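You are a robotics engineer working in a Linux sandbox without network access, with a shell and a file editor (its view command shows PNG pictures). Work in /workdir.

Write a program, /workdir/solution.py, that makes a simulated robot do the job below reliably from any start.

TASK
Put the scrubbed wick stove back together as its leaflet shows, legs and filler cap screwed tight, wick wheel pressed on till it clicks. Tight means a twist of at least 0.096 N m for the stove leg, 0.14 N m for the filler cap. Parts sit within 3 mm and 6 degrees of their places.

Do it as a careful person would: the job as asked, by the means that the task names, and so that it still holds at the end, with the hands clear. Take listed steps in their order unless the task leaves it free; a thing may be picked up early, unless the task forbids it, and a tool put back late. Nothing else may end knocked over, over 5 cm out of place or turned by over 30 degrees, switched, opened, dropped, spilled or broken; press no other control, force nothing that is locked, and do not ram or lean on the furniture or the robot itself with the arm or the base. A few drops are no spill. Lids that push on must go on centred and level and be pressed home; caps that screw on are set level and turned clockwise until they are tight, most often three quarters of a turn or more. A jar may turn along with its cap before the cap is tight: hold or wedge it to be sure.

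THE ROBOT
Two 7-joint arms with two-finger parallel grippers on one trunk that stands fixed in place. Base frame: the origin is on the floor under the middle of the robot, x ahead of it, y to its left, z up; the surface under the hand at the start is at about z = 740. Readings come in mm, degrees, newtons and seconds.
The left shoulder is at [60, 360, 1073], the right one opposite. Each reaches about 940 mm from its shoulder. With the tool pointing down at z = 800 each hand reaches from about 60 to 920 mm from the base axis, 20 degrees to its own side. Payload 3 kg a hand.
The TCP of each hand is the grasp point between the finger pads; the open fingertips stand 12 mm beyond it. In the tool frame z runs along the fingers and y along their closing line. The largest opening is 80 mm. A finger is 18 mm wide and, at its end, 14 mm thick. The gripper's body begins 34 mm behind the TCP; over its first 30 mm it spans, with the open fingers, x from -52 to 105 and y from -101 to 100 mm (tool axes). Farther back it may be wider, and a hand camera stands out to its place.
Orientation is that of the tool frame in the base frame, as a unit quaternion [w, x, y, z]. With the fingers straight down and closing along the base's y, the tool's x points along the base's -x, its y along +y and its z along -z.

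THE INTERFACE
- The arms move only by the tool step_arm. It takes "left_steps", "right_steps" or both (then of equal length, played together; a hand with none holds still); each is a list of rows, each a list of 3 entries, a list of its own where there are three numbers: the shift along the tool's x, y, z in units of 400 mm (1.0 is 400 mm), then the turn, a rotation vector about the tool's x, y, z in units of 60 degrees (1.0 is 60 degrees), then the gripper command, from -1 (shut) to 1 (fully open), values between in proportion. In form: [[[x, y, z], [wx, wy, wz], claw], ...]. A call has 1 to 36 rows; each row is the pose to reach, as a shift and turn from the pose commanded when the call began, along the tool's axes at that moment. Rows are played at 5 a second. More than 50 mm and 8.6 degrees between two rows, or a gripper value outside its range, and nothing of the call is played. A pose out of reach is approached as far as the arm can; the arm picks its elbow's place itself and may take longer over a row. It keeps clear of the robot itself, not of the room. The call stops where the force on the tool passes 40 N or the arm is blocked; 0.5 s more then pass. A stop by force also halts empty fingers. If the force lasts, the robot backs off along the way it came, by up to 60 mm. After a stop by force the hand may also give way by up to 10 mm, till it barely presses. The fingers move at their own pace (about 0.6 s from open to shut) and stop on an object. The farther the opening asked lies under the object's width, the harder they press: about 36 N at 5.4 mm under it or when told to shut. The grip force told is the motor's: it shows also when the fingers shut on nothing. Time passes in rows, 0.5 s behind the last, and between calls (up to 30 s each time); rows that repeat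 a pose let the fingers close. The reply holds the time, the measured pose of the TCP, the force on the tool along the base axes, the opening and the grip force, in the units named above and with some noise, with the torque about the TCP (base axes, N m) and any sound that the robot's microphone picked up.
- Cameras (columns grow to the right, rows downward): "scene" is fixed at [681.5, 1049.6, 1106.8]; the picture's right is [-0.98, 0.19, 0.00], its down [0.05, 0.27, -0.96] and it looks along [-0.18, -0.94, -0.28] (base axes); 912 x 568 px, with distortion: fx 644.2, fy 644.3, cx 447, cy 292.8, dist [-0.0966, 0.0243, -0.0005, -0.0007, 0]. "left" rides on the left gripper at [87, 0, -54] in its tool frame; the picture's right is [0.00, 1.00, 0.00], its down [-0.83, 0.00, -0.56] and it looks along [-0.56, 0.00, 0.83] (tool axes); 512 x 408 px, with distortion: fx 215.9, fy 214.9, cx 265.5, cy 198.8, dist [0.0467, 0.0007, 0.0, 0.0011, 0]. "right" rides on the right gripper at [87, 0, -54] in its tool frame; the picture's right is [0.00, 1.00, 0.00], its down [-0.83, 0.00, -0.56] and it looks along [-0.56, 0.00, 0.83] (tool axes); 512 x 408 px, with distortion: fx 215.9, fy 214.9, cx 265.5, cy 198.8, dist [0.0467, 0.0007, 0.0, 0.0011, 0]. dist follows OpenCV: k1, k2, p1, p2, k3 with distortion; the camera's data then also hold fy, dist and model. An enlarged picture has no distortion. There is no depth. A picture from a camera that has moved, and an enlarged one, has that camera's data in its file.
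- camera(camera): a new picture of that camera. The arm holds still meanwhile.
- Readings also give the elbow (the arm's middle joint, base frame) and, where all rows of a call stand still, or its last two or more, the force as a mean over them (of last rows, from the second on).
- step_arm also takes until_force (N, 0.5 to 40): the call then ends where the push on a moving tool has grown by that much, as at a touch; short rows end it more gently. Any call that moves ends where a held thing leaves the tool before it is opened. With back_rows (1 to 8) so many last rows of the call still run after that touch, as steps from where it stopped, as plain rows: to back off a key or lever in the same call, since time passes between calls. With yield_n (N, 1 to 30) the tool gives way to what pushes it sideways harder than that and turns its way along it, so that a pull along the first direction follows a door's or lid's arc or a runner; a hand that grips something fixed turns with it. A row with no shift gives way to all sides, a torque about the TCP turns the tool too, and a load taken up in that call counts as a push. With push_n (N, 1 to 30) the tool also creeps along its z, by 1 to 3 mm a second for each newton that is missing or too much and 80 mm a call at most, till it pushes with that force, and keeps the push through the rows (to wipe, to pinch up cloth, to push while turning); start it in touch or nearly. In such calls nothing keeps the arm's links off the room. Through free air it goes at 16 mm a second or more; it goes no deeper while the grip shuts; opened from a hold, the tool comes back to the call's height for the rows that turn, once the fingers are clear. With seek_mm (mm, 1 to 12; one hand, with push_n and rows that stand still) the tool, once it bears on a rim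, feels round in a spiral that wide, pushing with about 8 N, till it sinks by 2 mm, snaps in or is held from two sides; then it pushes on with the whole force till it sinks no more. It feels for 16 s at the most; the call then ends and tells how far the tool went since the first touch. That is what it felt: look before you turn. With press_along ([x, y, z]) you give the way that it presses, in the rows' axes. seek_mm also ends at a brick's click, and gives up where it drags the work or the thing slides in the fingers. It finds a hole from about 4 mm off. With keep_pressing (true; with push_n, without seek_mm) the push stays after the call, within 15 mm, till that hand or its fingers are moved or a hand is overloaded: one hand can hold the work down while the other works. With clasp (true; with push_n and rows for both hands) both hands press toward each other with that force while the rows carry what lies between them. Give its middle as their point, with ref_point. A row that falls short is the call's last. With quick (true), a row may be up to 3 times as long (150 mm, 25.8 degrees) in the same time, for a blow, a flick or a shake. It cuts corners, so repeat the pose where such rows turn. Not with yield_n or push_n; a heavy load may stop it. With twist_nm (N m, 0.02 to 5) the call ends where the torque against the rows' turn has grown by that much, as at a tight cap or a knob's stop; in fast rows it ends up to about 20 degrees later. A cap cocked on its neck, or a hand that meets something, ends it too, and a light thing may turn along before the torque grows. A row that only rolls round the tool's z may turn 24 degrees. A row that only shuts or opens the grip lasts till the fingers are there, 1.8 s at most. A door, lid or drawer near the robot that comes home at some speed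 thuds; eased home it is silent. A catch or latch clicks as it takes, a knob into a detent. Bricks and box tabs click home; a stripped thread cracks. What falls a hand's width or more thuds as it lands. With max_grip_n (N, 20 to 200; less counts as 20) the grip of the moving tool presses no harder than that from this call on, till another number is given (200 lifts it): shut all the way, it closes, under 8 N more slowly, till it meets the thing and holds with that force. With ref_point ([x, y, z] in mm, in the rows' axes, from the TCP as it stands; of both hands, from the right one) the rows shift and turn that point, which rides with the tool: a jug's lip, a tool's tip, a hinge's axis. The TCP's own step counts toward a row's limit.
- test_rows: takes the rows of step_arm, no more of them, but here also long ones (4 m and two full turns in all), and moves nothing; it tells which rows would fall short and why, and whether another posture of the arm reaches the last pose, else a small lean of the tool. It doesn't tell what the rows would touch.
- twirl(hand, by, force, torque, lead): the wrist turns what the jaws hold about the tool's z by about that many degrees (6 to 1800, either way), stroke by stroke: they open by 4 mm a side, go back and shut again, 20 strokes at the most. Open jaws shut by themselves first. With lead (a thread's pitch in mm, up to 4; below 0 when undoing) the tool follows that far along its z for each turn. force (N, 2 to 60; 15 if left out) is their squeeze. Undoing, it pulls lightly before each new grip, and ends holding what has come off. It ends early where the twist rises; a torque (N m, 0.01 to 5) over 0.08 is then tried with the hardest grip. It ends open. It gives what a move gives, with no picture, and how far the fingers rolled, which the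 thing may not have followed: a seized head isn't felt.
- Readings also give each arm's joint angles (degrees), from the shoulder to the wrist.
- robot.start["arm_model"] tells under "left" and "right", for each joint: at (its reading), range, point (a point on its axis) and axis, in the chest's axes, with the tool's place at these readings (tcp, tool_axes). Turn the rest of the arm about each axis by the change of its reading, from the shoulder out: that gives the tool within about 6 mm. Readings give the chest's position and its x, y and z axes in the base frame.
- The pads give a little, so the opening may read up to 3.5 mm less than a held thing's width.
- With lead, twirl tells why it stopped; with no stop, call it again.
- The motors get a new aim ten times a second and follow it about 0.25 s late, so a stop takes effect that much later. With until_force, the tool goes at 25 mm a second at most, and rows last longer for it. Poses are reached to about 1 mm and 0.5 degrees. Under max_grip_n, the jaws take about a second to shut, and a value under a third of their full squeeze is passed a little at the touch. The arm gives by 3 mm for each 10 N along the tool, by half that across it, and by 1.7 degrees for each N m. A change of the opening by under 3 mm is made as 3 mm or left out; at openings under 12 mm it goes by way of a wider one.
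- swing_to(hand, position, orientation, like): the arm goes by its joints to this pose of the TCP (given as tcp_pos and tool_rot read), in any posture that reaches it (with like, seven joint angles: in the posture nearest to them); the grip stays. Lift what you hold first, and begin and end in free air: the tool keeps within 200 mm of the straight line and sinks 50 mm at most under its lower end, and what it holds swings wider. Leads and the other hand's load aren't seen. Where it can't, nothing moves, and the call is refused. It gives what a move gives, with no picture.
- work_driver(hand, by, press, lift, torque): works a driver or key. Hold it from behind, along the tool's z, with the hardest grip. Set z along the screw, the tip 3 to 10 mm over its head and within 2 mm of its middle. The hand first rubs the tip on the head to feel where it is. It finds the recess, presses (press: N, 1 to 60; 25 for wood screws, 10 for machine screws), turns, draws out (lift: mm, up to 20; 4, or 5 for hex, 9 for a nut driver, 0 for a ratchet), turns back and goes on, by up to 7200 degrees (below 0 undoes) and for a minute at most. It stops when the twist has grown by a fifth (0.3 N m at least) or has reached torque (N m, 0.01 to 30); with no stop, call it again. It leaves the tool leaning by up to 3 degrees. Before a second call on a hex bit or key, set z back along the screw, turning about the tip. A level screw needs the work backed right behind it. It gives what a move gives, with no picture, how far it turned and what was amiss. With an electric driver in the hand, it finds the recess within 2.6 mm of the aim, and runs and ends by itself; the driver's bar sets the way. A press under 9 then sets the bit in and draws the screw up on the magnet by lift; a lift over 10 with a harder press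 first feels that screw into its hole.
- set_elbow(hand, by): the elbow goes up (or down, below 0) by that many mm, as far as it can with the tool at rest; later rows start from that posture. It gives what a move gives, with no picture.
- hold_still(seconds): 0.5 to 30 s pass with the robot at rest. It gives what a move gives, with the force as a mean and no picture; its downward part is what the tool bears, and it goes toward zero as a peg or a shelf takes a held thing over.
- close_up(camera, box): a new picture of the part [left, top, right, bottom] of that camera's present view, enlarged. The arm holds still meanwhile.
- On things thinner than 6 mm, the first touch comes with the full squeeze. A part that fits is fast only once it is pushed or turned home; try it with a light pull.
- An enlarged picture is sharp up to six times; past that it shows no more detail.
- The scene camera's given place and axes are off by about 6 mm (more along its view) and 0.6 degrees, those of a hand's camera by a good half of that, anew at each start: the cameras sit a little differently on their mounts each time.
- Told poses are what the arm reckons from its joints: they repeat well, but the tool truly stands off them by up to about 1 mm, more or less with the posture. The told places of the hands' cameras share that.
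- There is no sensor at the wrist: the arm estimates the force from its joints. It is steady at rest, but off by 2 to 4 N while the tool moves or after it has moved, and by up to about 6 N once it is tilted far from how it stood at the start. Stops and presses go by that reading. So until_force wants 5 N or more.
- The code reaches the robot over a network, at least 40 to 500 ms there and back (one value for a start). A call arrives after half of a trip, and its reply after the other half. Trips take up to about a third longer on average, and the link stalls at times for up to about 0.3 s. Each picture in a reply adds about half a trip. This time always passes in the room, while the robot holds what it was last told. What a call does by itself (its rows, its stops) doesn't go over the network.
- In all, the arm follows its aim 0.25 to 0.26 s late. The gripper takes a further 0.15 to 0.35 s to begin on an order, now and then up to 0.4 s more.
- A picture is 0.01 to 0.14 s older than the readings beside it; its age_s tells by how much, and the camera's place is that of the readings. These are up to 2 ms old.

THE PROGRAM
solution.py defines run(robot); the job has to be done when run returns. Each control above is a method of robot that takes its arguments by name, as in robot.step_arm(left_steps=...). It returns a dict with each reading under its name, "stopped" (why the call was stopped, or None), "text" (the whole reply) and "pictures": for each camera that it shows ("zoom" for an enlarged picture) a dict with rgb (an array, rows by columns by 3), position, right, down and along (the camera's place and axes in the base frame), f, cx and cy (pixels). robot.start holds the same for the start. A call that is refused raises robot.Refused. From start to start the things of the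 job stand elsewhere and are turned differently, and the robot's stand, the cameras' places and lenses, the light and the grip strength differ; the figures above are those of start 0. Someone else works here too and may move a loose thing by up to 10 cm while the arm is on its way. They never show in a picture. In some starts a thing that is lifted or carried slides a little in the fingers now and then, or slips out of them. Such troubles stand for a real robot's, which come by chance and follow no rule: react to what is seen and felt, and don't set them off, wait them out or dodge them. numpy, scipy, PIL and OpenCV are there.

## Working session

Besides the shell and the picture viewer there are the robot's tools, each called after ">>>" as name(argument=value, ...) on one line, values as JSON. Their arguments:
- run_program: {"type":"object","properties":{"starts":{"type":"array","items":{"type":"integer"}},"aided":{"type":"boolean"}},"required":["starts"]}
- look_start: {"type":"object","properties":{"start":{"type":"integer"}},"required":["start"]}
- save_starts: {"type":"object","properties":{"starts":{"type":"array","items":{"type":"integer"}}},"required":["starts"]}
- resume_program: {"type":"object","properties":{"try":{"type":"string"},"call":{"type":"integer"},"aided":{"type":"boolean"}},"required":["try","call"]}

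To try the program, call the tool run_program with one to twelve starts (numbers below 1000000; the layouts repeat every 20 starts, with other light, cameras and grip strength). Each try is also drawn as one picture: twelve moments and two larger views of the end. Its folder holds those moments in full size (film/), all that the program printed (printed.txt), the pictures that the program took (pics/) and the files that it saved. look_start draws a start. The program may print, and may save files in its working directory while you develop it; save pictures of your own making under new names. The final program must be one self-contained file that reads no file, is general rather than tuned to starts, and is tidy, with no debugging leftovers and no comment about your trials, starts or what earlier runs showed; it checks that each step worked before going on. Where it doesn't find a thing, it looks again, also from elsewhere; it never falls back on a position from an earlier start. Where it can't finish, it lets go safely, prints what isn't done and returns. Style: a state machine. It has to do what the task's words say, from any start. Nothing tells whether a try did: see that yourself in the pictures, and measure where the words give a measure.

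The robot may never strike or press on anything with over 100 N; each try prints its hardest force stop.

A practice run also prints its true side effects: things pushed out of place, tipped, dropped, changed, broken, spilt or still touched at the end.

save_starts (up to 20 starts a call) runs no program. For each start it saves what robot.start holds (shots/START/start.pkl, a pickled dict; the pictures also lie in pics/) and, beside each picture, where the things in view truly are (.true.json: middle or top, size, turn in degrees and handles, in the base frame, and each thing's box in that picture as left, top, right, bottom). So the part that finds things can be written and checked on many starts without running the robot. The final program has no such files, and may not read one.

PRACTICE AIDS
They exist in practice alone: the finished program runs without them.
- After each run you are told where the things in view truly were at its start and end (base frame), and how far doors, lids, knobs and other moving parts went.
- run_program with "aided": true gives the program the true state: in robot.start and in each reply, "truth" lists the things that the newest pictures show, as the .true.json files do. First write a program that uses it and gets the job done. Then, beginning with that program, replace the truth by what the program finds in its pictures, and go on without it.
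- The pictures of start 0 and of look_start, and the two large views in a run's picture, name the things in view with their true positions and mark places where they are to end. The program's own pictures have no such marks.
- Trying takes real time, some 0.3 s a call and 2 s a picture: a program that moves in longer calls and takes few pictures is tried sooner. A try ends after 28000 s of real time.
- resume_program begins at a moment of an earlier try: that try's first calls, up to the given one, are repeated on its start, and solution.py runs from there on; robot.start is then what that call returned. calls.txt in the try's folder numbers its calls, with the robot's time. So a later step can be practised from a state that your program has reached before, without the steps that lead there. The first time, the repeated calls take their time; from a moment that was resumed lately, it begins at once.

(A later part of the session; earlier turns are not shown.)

View /tmp/sc0.png

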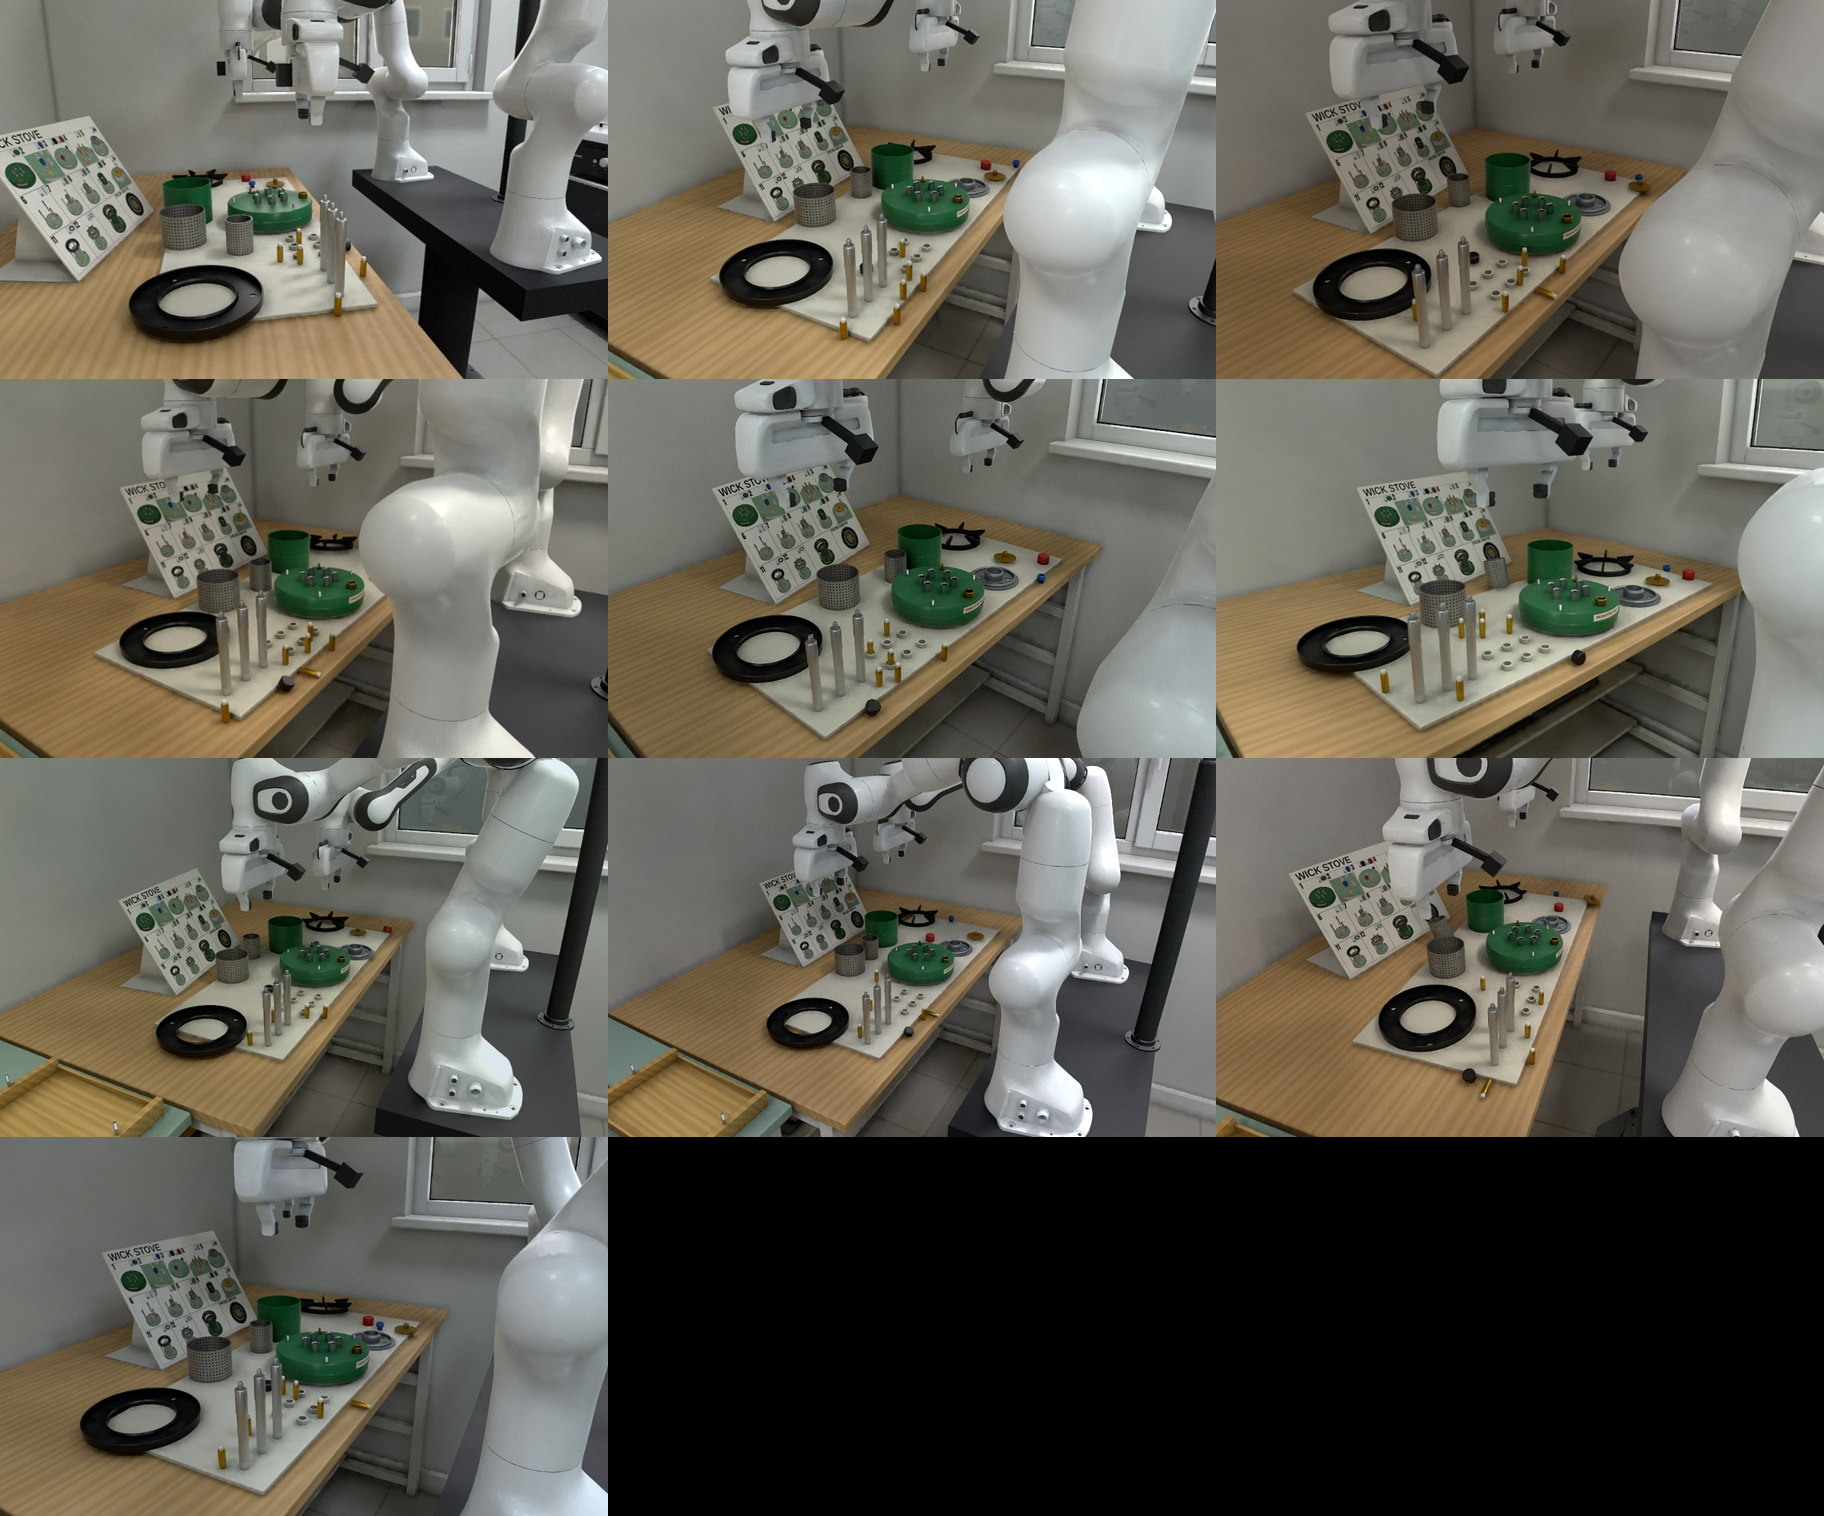

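View /tmp/sc1.png

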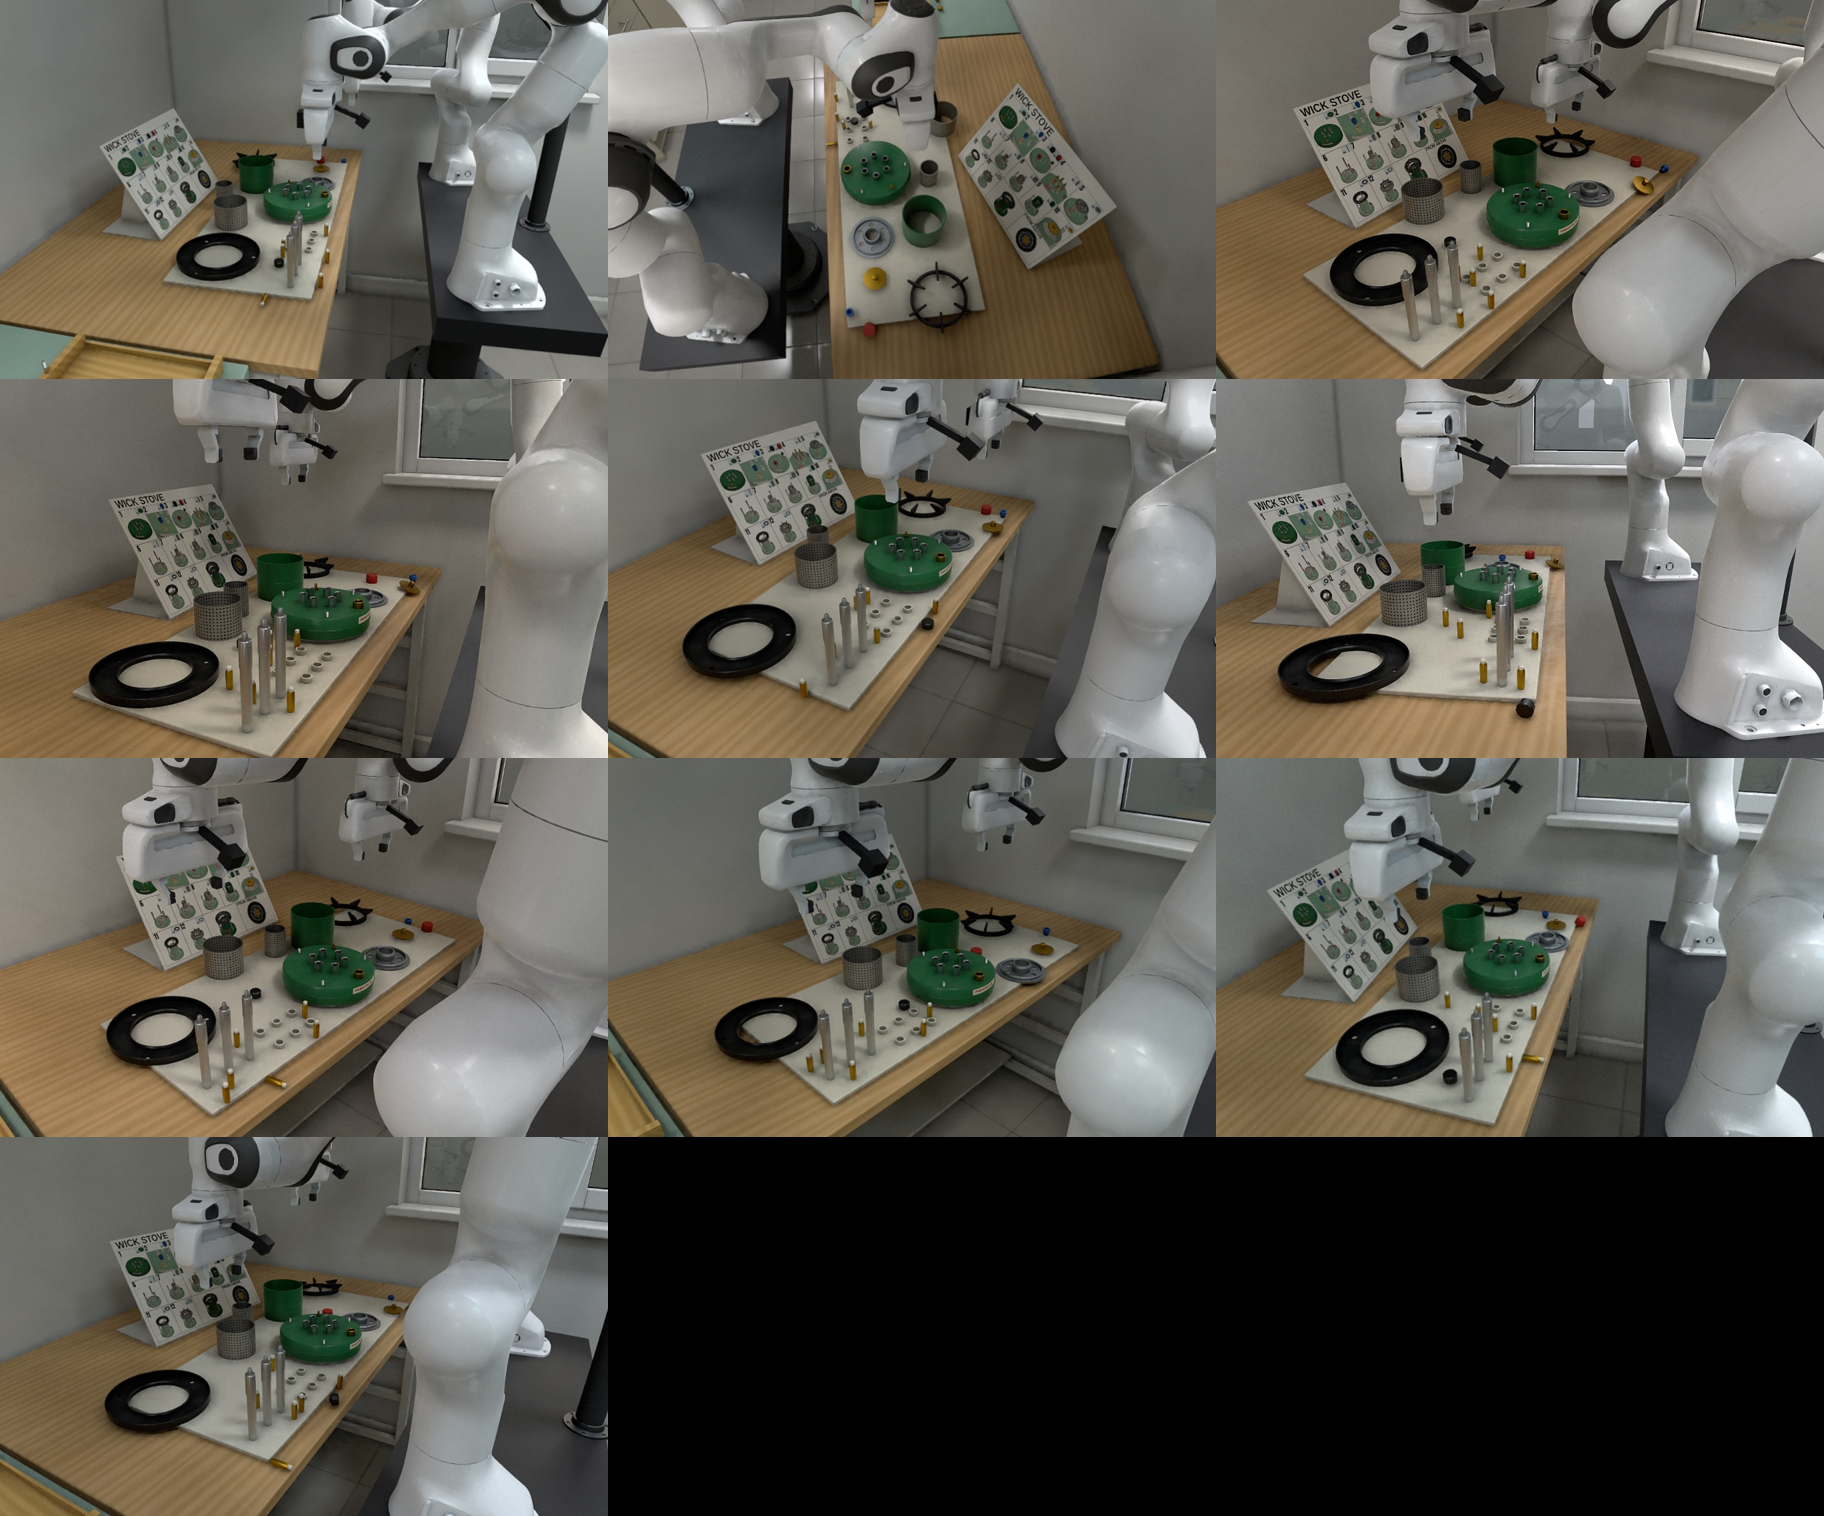

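```bash
mkdir -p /workdir/dev; cd /workdir; cat > dev/base.py <<'E'
import numpy as np, cv2, pickle
from scipy.spatial.transform import Rotation as Rot
from PIL import Image

def qmat(q):
    return Rot.from_quat([q[1],q[2],q[3],q[0]]).as_matrix()
DOWN=np.diag([-1.,1,-1])
def Rz(d): return Rot.from_euler('z',d,degrees=True).as_matrix()
def Ry(d): return Rot.from_euler('y',d,degrees=True).as_matrix()
def Rx(d): return Rot.from_euler('x',d,degrees=True).as_matrix()
class Arm:
    def __init__(s,robot,hand):
        s.r=robot; s.h=hand
        s.p=np.array(robot.start[hand+'_tcp_pos'],float); s.R=qmat(robot.start[hand+'_tool_rot']); s.g=1.0
    def go(s,p=None,R=None,g=None,step=40,astep=8,hold=0,**kw):
        p=s.p if p is None else np.array(p,float); R=s.R if R is None else R
        if g is not None: s.g=g
        while True:
            d=s.R.T@(p-s.p); w=Rot.from_matrix(s.R.T@R).as_rotvec(degrees=True)
            n=max(1,int(np.ceil(max(np.linalg.norm(d)/step,np.linalg.norm(w)/astep))))
            m=min(n,36-hold)
            rows=[[list(d*(i+1)/n/400),list(w*(i+1)/n/60),s.g] for i in range(m)]
            rows+= [rows[-1]]*hold
            r=s.r.step_arm(**{s.h+'_steps':rows},**kw)
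            s.p=s.p+s.R@d*m/n; s.R=s.R@Rot.from_rotvec(w*m/n,degrees=True).as_matrix()
            if r['stopped']:
                s.p=np.array(r[s.h+'_tcp_pos'],float); s.R=qmat(r[s.h+'_tool_rot']); return r
            if m==n: return r
E
cat dev/base.py > solution.py; cat >> solution.py <<'E'
def run(robot):
    L=Arm(robot,'left'); R=Arm(robot,'right')
    print([ (t['name'],t['centre']) for t in robot.start.get('truth',[])] if isinstance(robot.start.get('truth'),list) else robot.start.get('truth'))
    r=R.go([680,-30,1060],Rz(0)@Ry(-25)@DOWN)
    print(r['text']); print(r.keys(), r['pictures'].keys())
    r=robot.camera(camera='right'); print(r['text'])
    for box in ([140,100,400,360],[170,100,290,220],[270,100,390,220],[170,200,290,320],[270,200,390,320]):
        r=robot.close_up(camera='right',box=box); print(r['text'], {k:(v if k!='rgb' else v.shape) for k,v in r['pictures']['zoom'].items()})
E
```

```text
(no output)
```

>>> run_program(starts=[0], aided=true)

```text
start 0: the program ran to its end; ended at 3 s after 7 calls; force stops 0; side effects: none; picture: runs/003_start0/film.png
truly, at the start (base frame, mm): brass wick holder middle [534.0, 316.0, 770.0], turned -107.0 degrees; brass wick holder middle [570.0, 298.0, 770.0], turned 176.0 degrees; brass wick holder middle [510.0, 492.0, 760.0], turned -1.0 degrees; brass wick holder middle [458.0, 196.0, 770.0], turned 116.0 degrees; brass wick holder middle [426.0, 372.0, 760.0], turned 0.0 degrees; brass wick holder middle [519.0, 230.0, 770.0], turned -107.0 degrees; wick trough middle [525.0, -155.0, 762.0], turned -90.0 degrees; narrow flame sleeve middle [643.0, 227.0, 785.0], turned -118.0 degrees; wide flame sleeve middle [760.0, 154.0, 786.0], turned -113.0 degrees; chimney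 jacket middle [756.0, 5.0, 798.0], turned 93.0 degrees; flame spreader middle [495.0, -280.0, 762.0], turned -90.0 degrees; stove top plate middle [725.0, 421.0, 757.0], turned 89.0 degrees; pot stand middle [736.0, -364.0, 766.0], turned -4.0 degrees; fuel strainer middle [571.0, -273.0, 761.0], turned -128.0 degrees; stove leg middle [495.0, 350.0, 823.0], turned -90.0 degrees; stove leg middle [495.0, 400.0, 823.0], turned -90.0 degrees
truly, at the end (base frame, mm): brass wick holder middle [534.0, 316.0, 770.0], turned -107.0 degrees; brass wick holder middle [570.0, 298.0, 770.0], turned 176.0 degrees; brass wick holder middle [510.0, 492.0, 760.0], turned -1.0 degrees; brass wick holder middle [458.0, 196.0, 770.0], turned 116.0 degrees; brass wick holder middle [426.0, 372.0, 760.0], turned 0.0 degrees; brass wick holder middle [519.0, 230.0, 770.0], turned -107.0 degrees; wick trough middle [525.0, -155.0, 762.0], turned -90.0 degrees; narrow flame sleeve middle [643.0, 227.0, 785.0], turned -118.0 degrees; wide flame sleeve middle [760.0, 154.0, 786.0], turned -113.0 degrees; chimney jacket middle [756.0, 5.0, 798.0], turned 93.0 degrees; flame spreader middle [495.0, -280.0, 762.0], turned -90.0 degrees; stove top plate middle [725.0, 421.0, 757.0], turned 89.0 degrees; pot stand middle [736.0, -364.0, 766.0], turned -4.0 degrees; fuel strainer middle [571.0, -273.0, 761.0], turned -128.0 degrees; stove leg middle [495.0, 350.0, 823.0], turned -90.0 degrees; stove leg middle [495.0, 400.0, 823.0], turned -90.0 degrees
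6.7, 0.3, 55.0, -0.1]
left_elbow: [77.0, 358.9, 1399.1]
right_tcp_pos: [679.9, -30.0, 1060.0]
right_tool_rot: [0.214, 0.001, 0.977, 0.001]
right_contact_force: [1.1, 0.3, -0.2]
right_moment: [-0.05, -0.03, 0.04]
right_gripper_width: 79.9
right_grasp_force: 0.0
right_joint angles: [26.0, 17.8, 4.0, 103.3, -21.1, 38.9, 43.8]
right_elbow: [215.0, -278.1, 1349.1]
right joints allow a turn about the tool's z of: [80.0, -270.0]
chest position: [-0.1, 0.0, 1073.0]
chest axes: [[1.0, 0.0, 0.0], [0.0, 1.0, 0.0], [0.0, 0.0, 1.0]]
dict_keys(['stopped', 'text', 't', 'left_tcp_pos', 'left_tool_rot', 'left_contact_force', 'left_moment', 'left_gripper_width', 'left_grasp_force', 'left_joint angles', 'left_elbow', 'right_tcp_pos', 'right_tool_rot', 'right_contact_force', 'right_moment', 'right_gripper_width', 'right_grasp_force', 'right_joint angles', 'right_elbow', "right joints allow a turn about the tool's z of", 'chest position', 'chest axes', 'truth', 'pictures']) dict_keys([])
taken
1.60 times; it has an f, cx and cy of its own {'position': array([ 578.6,  -30. , 1072.2]), 'right': array([-5.0e-04,  1.0e+00,  4.7e-03]), 'down': array([ 0.5148, -0.0037,  0.8573]), 'along': array([ 0.8573,  0.0029, -0.5148]), 'f': 345.0, 'cx': 249.4, 'cy': 157.0, 'age_s': 0.115, 'rgb': (410, 512, 3)}
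3.43 times; it has an f, cx and cy of its own {'position': array([ 578.6,  -30.1, 1072.3]), 'right': array([-5.0e-04,  1.0e+00,  4.9e-03]), 'down': array([ 0.5148, -0.0039,  0.8573]), 'along': array([ 0.8573,  0.0029, -0.5148]), 'f': 740.0, 'cx': 376.4, 'cy': 336.6, 'age_s': 0.112, 'rgb': (410, 512, 3)}
3.43 times; it has an f, cx and cy of its own {'position': array([ 578.6,  -30.1, 1072.3]), 'right': array([-5.e-04,  1.e+00,  5.e-03]), 'down': array([ 0.5148, -0.004 ,  0.8573]), 'along': array([ 0.8573,  0.003 , -0.5148]), 'f': 739.5, 'cx': 38.7, 'cy': 336.6, 'age_s': 0.119, 'rgb': (410, 512, 3)}
3.45 times; it has an f, cx and cy of its own {'position': array([ 578.6,  -30.1, 1072.3]), 'right': array([-5.e-04,  1.e+00,  5.e-03]), 'down': array([ 0.5148, -0.004 ,  0.8573]), 'along': array([ 0.8573,  0.003 , -0.5148]), 'f': 745.0, 'cx': 377.3, 'cy': -4.2, 'age_s': 0.116, 'rgb': (410, 512, 3)}
3.45 times; it has an f, cx and cy of its own {'position': array([ 578.6,  -30.1, 1072.3]), 'right': array([-5.e-04,  1.e+00,  5.e-03]), 'down': array([ 0.5148, -0.004 ,  0.8573]), 'along': array([ 0.8573,  0.003 , -0.5148]), 'f': 743.9, 'cx': 37.4, 'cy': -4.2, 'age_s': 0.123, 'rgb': (410, 512, 3)}
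```

```bash
cd /workdir; ls runs/003_start0 runs/003_start0/*/; cat runs/003_start0/calls.txt; head -c 3000 runs/003_start0/printed.txt; cat > dev/mont.py <<'E'
import sys
from PIL import Image
def mont(files,out,cols=3,scale=1.0,rot=0):
    ims=[Image.open(f).convert('RGB') for f in files]
    if rot: ims=[i.rotate(rot) for i in ims]
    ims=[i.resize((int(i.width*scale),int(i.height*scale)),Image.LANCZOS) for i in ims]
    w=max(i.width for i in ims);h=max(i.height for i in ims)
    W=Image.new('RGB',(w*min(cols,len(ims)),h*((len(ims)+cols-1)//cols)))
    for k,i in enumerate(ims): W.paste(i,((k%cols)*w,(k//cols)*h))
    W.save(out)
if __name__=='__main__':
    mont(sys.argv[5:],sys.argv[1],int(sys.argv[2]),float(sys.argv[3]),int(sys.argv[4]))
E
python3 dev/mont.py /tmp/m.png 3 1 180 runs/003_start0/pics/00[1-9]*.png
```

```text
runs/003_start0:
calls.txt
film
film.png
pics
printed.txt
solution.py

runs/003_start0/film/:
00_0s.png
01_0s.png
02_0s.png
03_0s.png
04_0s.png
05_0s.png
06_3s.png
07_3s.png
08_3s.png
09_3s.png
10_3s.png
11_3s.png

runs/003_start0/pics/:
000_left.json
000_left.png
000_right.json
000_right.png
000_scene.json
000_scene.png
002_right.json
002_right.png
003_zoom.json
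003_zoom.png
004_zoom.json
004_zoom.png
005_zoom.json
005_zoom.png
006_zoom.json
006_zoom.png
007_zoom.json
007_zoom.png
1 1.4 s step_arm
2 1.6 s camera
3 1.8 s close_up
4 2.0 s close_up
5 2.3 s close_up
6 2.5 s close_up
7 2.8 s close_up
[('brass wick holder', [534.0, 316.0, 770.0]), ('brass wick holder', [570.0, 298.0, 770.0]), ('brass wick holder', [510.0, 492.0, 760.0]), ('brass wick holder', [458.0, 196.0, 770.0]), ('brass wick holder', [426.0, 372.0, 760.0]), ('brass wick holder', [519.0, 230.0, 770.0]), ('wick trough', [525.0, -155.0, 762.0]), ('narrow flame sleeve', [643.0, 227.0, 785.0]), ('wide flame sleeve', [760.0, 154.0, 786.0]), ('chimney jacket', [756.0, 5.0, 798.0]), ('flame spreader', [495.0, -280.0, 762.0]), ('stove top plate', [725.0, 421.0, 757.0]), ('pot stand', [736.0, -364.0, 766.0]), ('fuel strainer', [571.0, -273.0, 761.0]), ('stove leg', [495.0, 350.0, 823.0]), ('stove leg', [495.0, 400.0, 823.0])]
t: 1.4
left_tcp_pos: [526.8, 359.6, 1039.3]
left_tool_rot: [0.0, 0.0, 1.0, 0.0]
left_contact_force: [0.3, -0.2, -0.4]
left_moment: [0.02, 0.03, -0.05]
left_gripper_width: 79.9
left_grasp_force: 0.1
left_joint angles: [-1.2, -11.6, 1.2, 136.7, 0.3, 55.0, -0.1]
left_elbow: [77.0, 358.9, 1399.1]
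right_tcp_pos: [679.9, -30.0, 1060.0]
right_tool_rot: [0.214, 0.001, 0.977, 0.001]
right_contact_force: [1.1, 0.3, -0.2]
right_moment: [-0.05, -0.03, 0.04]
right_gripper_width: 79.9
right_grasp_force: 0.0
right_joint angles: [26.0, 17.8, 4.0, 103.3, -21.1, 38.9, 43.8]
right_elbow: [215.0, -278.1, 1349.1]
right joints allow a turn about the tool's z of: [80.0, -270.0]
chest position: [-0.1, 0.0, 1073.0]
chest axes: [[1.0, 0.0, 0.0], [0.0, 1.0, 0.0], [0.0, 0.0, 1.0]]
dict_keys(['stopped', 'text', 't', 'left_tcp_pos', 'left_tool_rot', 'left_contact_force', 'left_moment', 'left_gripper_width', 'left_grasp_force', 'left_joint angles', 'left_elbow', 'right_tcp_pos', 'right_tool_rot', 'right_contact_force', 'right_moment', 'right_gripper_width', 'right_grasp_force', 'right_joint angles', 'right_elbow', "right joints allow a turn about the tool's z of", 'chest position', 'chest axes', 'truth', 'pictures']) dict_keys([])
taken
1.60 times; it has an f, cx and cy of its own {'position': array([ 578.6,  -30. , 1072.2]), 'right': array([-5.0e-04,  1.0e+00,  4.7e-03]), 'down': array([ 0.5148, -0.0037,  0.8573]), 'along': array([ 0.8573,  0.0029, -0.5148]), 'f': 345.0, 'cx': 249.4, 'cy': 157.0, 'age_s': 0.115, 'rgb': (410, 512, 3)}
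3.43 times; it has an f, cx and cy of its own {'position': array([ 578.6,  -30.1, 1072.3]), 'right': array([-5.0e-04,  1.0e+00,  4.9e-03]), 'down': array([ 0.5148, -0.0039,  0.8573]), 'along': array([ 0.8573,  0.0029, -0.5148]), 'f': 740.0, 'cx': 376.4, 'cy': 336.6, 'age_s': 0.112, 'rgb': (410, 512, 3)}
3.43 times; it has an f, cx and cy of its own {'position': array([ 578.6,  -30.1, 1072.3]), 'right': array([-5.e-04,  1.e+00,  5.e-03]), 'down': array([ 0.5148, -0.004 ,  0.8573]), 'along': array([ 0.8573,  0.003 , -0.5148]), 'f': 739.5, 'cx': 38.7, 'cy': 336.6, 'age_s': 0.119, 'rgb': (410, 512, 3)}
3.45 times; it has an f, cx and cy of its own {'position': array([ 578.6,  -30.1, 1072.3]), 'right': array([-5.e-04,  1.e+00,  5.e-03]), 'down': array([ 0.5148, -0.
```

View /tmp/m.png

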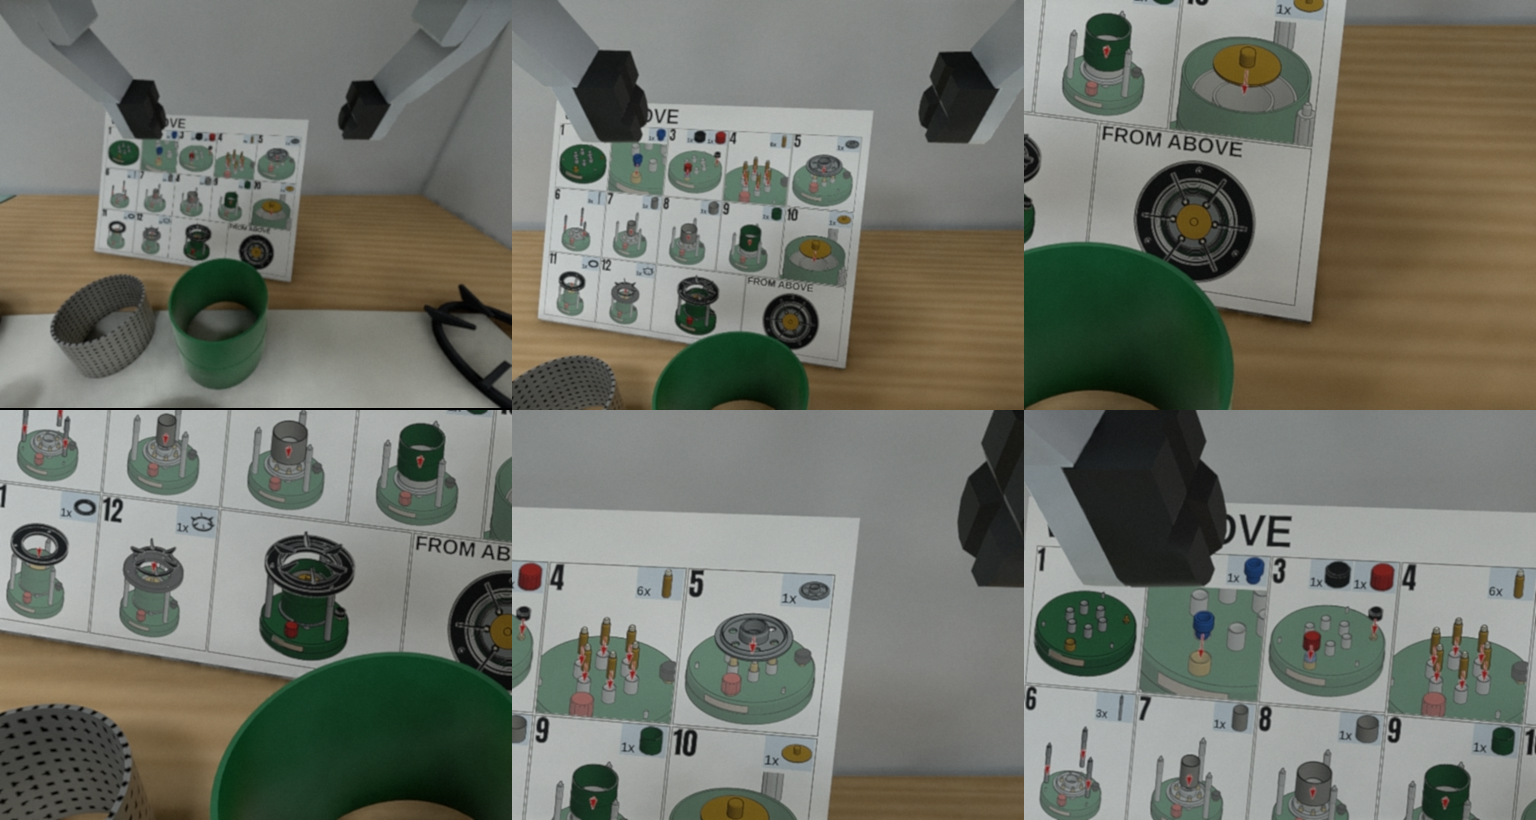

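```bash
cd /workdir; cat >> dev/base.py <<'E'
def project(pic,P):
    P=np.atleast_2d(np.array(P,float))-pic['position']
    z=P@pic['along']; x=P@pic['right']/z; y=P@pic['down']/z
    if pic.get('dist') is not None:
        k1,k2,p1,p2,k3=pic['dist']; r2=x*x+y*y; k=1+k1*r2+k2*r2**2+k3*r2**3
        x,y=x*k+2*p1*x*y+p2*(r2+2*x*x), y*k+p1*(r2+2*y*y)+2*p2*x*y
    return np.stack([pic['f']*x+pic['cx'],pic.get('fy',pic['f'])*y+pic['cy']],-1)
CAM=np.array([87.,0,-54]); CAL=np.array([-0.5616,0,0.8274])
def lookat(arm,P,dist,R,**kw):
    cam=np.array(P,float)-R@CAL*dist
    return arm.go(cam-R@CAM,R,**kw)
def zoom(robot,arm,pic,P,size):
    u=project(pic,P)[0]; d=(np.array(P)-pic['position'])@pic['along']; h=size/2*pic['f']/d
    box=[u[0]-h*1.25,u[1]-h,u[0]+h*1.25,u[1]+h]
    box=[int(np.clip(box[0],0,511)),int(np.clip(box[1],0,407)),int(np.clip(box[2],1,512)),int(np.clip(box[3],1,408))]
    return robot.close_up(camera=arm.h,box=box)['pictures']['zoom']
E
cat dev/base.py > solution.py; cat >> solution.py <<'E'
def run(robot):
    L=Arm(robot,'left'); R=Arm(robot,'right')
    L.go([527,450,1080])
    r=R.go([830,50,1040],Rz(0)@Ry(-15)@DOWN)
    r=robot.camera(camera='right')
    for j in range(3):
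      for i in range(3):
        x=150+i*80;y=90+j*65
        r=robot.close_up(camera='right',box=[x,y,x+100,y+80])
    R.go([600,-30,1060],DOWN)
    # tank
    lookat(R,[550,25,800],260,Ry(20)@DOWN,hold=2)
    pic=robot.camera(camera='right')['pictures']['right']
    zoom(robot,R,pic,[550,25,800],240)
    for dx,dy in ((0,0),(-70,0),(70,0),(0,70),(0,-70)):
        zoom(robot,R,pic,[550+dx,25+dy,800],110)
    for P,s in (([525,-155,762],150),([495,-280,762],100),([571,-273,761],60),([560,-360,761],100)):
        lookat(R,P,220,DOWN,hold=2)
        pic=robot.camera(camera='right')['pictures']['right']
        zoom(robot,R,pic,P,s)
    lookat(R,[736,-364,766],260,DOWN,hold=2)
    pic=robot.camera(camera='right')['pictures']['right']
    zoom(robot,R,pic,[736,-364,766],200)
E
```

```text
(no output)
```

>>> run_program(starts=[0])

```text
start 0: the program ran to its end; ended at 23 s after 36 calls; force stops 0; side effects: none; picture: runs/004_start0/film.png
truly, at the start (base frame, mm): brass wick holder middle [534.0, 316.0, 770.0], turned -107.0 degrees; brass wick holder middle [570.0, 298.0, 770.0], turned 176.0 degrees; brass wick holder middle [510.0, 492.0, 760.0], turned -1.0 degrees; brass wick holder middle [458.0, 196.0, 770.0], turned 116.0 degrees; brass wick holder middle [426.0, 372.0, 760.0], turned 0.0 degrees; brass wick holder middle [519.0, 230.0, 770.0], turned -107.0 degrees; wick trough middle [525.0, -155.0, 762.0], turned -90.0 degrees; narrow flame sleeve middle [643.0, 227.0, 785.0], turned -118.0 degrees; wide flame sleeve middle [760.0, 154.0, 786.0], turned -113.0 degrees; chimney jacket middle [756.0, 5.0, 798.0], turned 93.0 degrees; flame spreader middle [495.0, -280.0, 762.0], turned -90.0 degrees; stove top plate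 middle [725.0, 421.0, 757.0], turned 89.0 degrees; pot stand middle [736.0, -364.0, 766.0], turned -4.0 degrees; fuel strainer middle [571.0, -273.0, 761.0], turned -128.0 degrees; stove leg middle [495.0, 350.0, 823.0], turned -90.0 degrees; stove leg middle [495.0, 400.0, 823.0], turned -90.0 degrees
truly, at the end (base frame, mm): brass wick holder middle [534.0, 316.0, 770.0], turned -107.0 degrees; brass wick holder middle [570.0, 298.0, 770.0], turned 176.0 degrees; brass wick holder middle [510.0, 492.0, 760.0], turned -1.0 degrees; brass wick holder middle [458.0, 196.0, 770.0], turned 116.0 degrees; brass wick holder middle [426.0, 372.0, 760.0], turned 0.0 degrees; brass wick holder middle [519.0, 230.0, 770.0], turned -107.0 degrees; wick trough middle [525.0, -155.0, 762.0], turned -90.0 degrees; narrow flame sleeve middle [643.0, 227.0, 785.0], turned -118.0 degrees; wide flame sleeve middle [760.0, 154.0, 786.0], turned -113.0 degrees; chimney jacket middle [756.0, 5.0, 798.0], turned 93.0 degrees; flame spreader middle [495.0, -280.0, 762.0], turned -90.0 degrees; stove top plate middle [725.0, 421.0, 757.0], turned 89.0 degrees; pot stand middle [736.0, -364.0, 766.0], turned -4.0 degrees; fuel strainer middle [571.0, -273.0, 761.0], turned -128.0 degrees; stove leg middle [495.0, 350.0, 823.0], turned -90.0 degrees; stove leg middle [495.0, 400.0, 823.0], turned -90.0 degrees
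```

```bash
cd /workdir; ls runs/004_start0/pics/*.png | tr '\n' ' '; python3 dev/mont.py /tmp/m.png 3 1 180 $(ls runs/004_start0/pics/*zoom.png | head -9 | tac); python3 dev/mont.py /tmp/m2.png 4 0.9 0 $(ls runs/004_start0/pics/*zoom.png | tail -n +10)
```

```text
runs/004_start0/pics/000_left.png runs/004_start0/pics/000_right.png runs/004_start0/pics/000_scene.png runs/004_start0/pics/003_right.png runs/004_start0/pics/004_zoom.png runs/004_start0/pics/005_zoom.png runs/004_start0/pics/006_zoom.png runs/004_start0/pics/007_zoom.png runs/004_start0/pics/008_zoom.png runs/004_start0/pics/009_zoom.png runs/004_start0/pics/010_zoom.png runs/004_start0/pics/012_zoom.png runs/004_start0/pics/013_zoom.png runs/004_start0/pics/016_right.png runs/004_start0/pics/017_zoom.png runs/004_start0/pics/019_zoom.png runs/004_start0/pics/020_zoom.png runs/004_start0/pics/021_zoom.png runs/004_start0/pics/022_zoom.png runs/004_start0/pics/023_zoom.png runs/004_start0/pics/025_right.png runs/004_start0/pics/026_zoom.png runs/004_start0/pics/029_right.png runs/004_start0/pics/030_zoom.png runs/004_start0/pics/032_right.png runs/004_start0/pics/033_zoom.png runs/004_start0/pics/035_right.png runs/004_start0/pics/036_zoom.png runs/004_start0/pics/039_right.png runs/004_start0/pics/040_zoom.png 
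```

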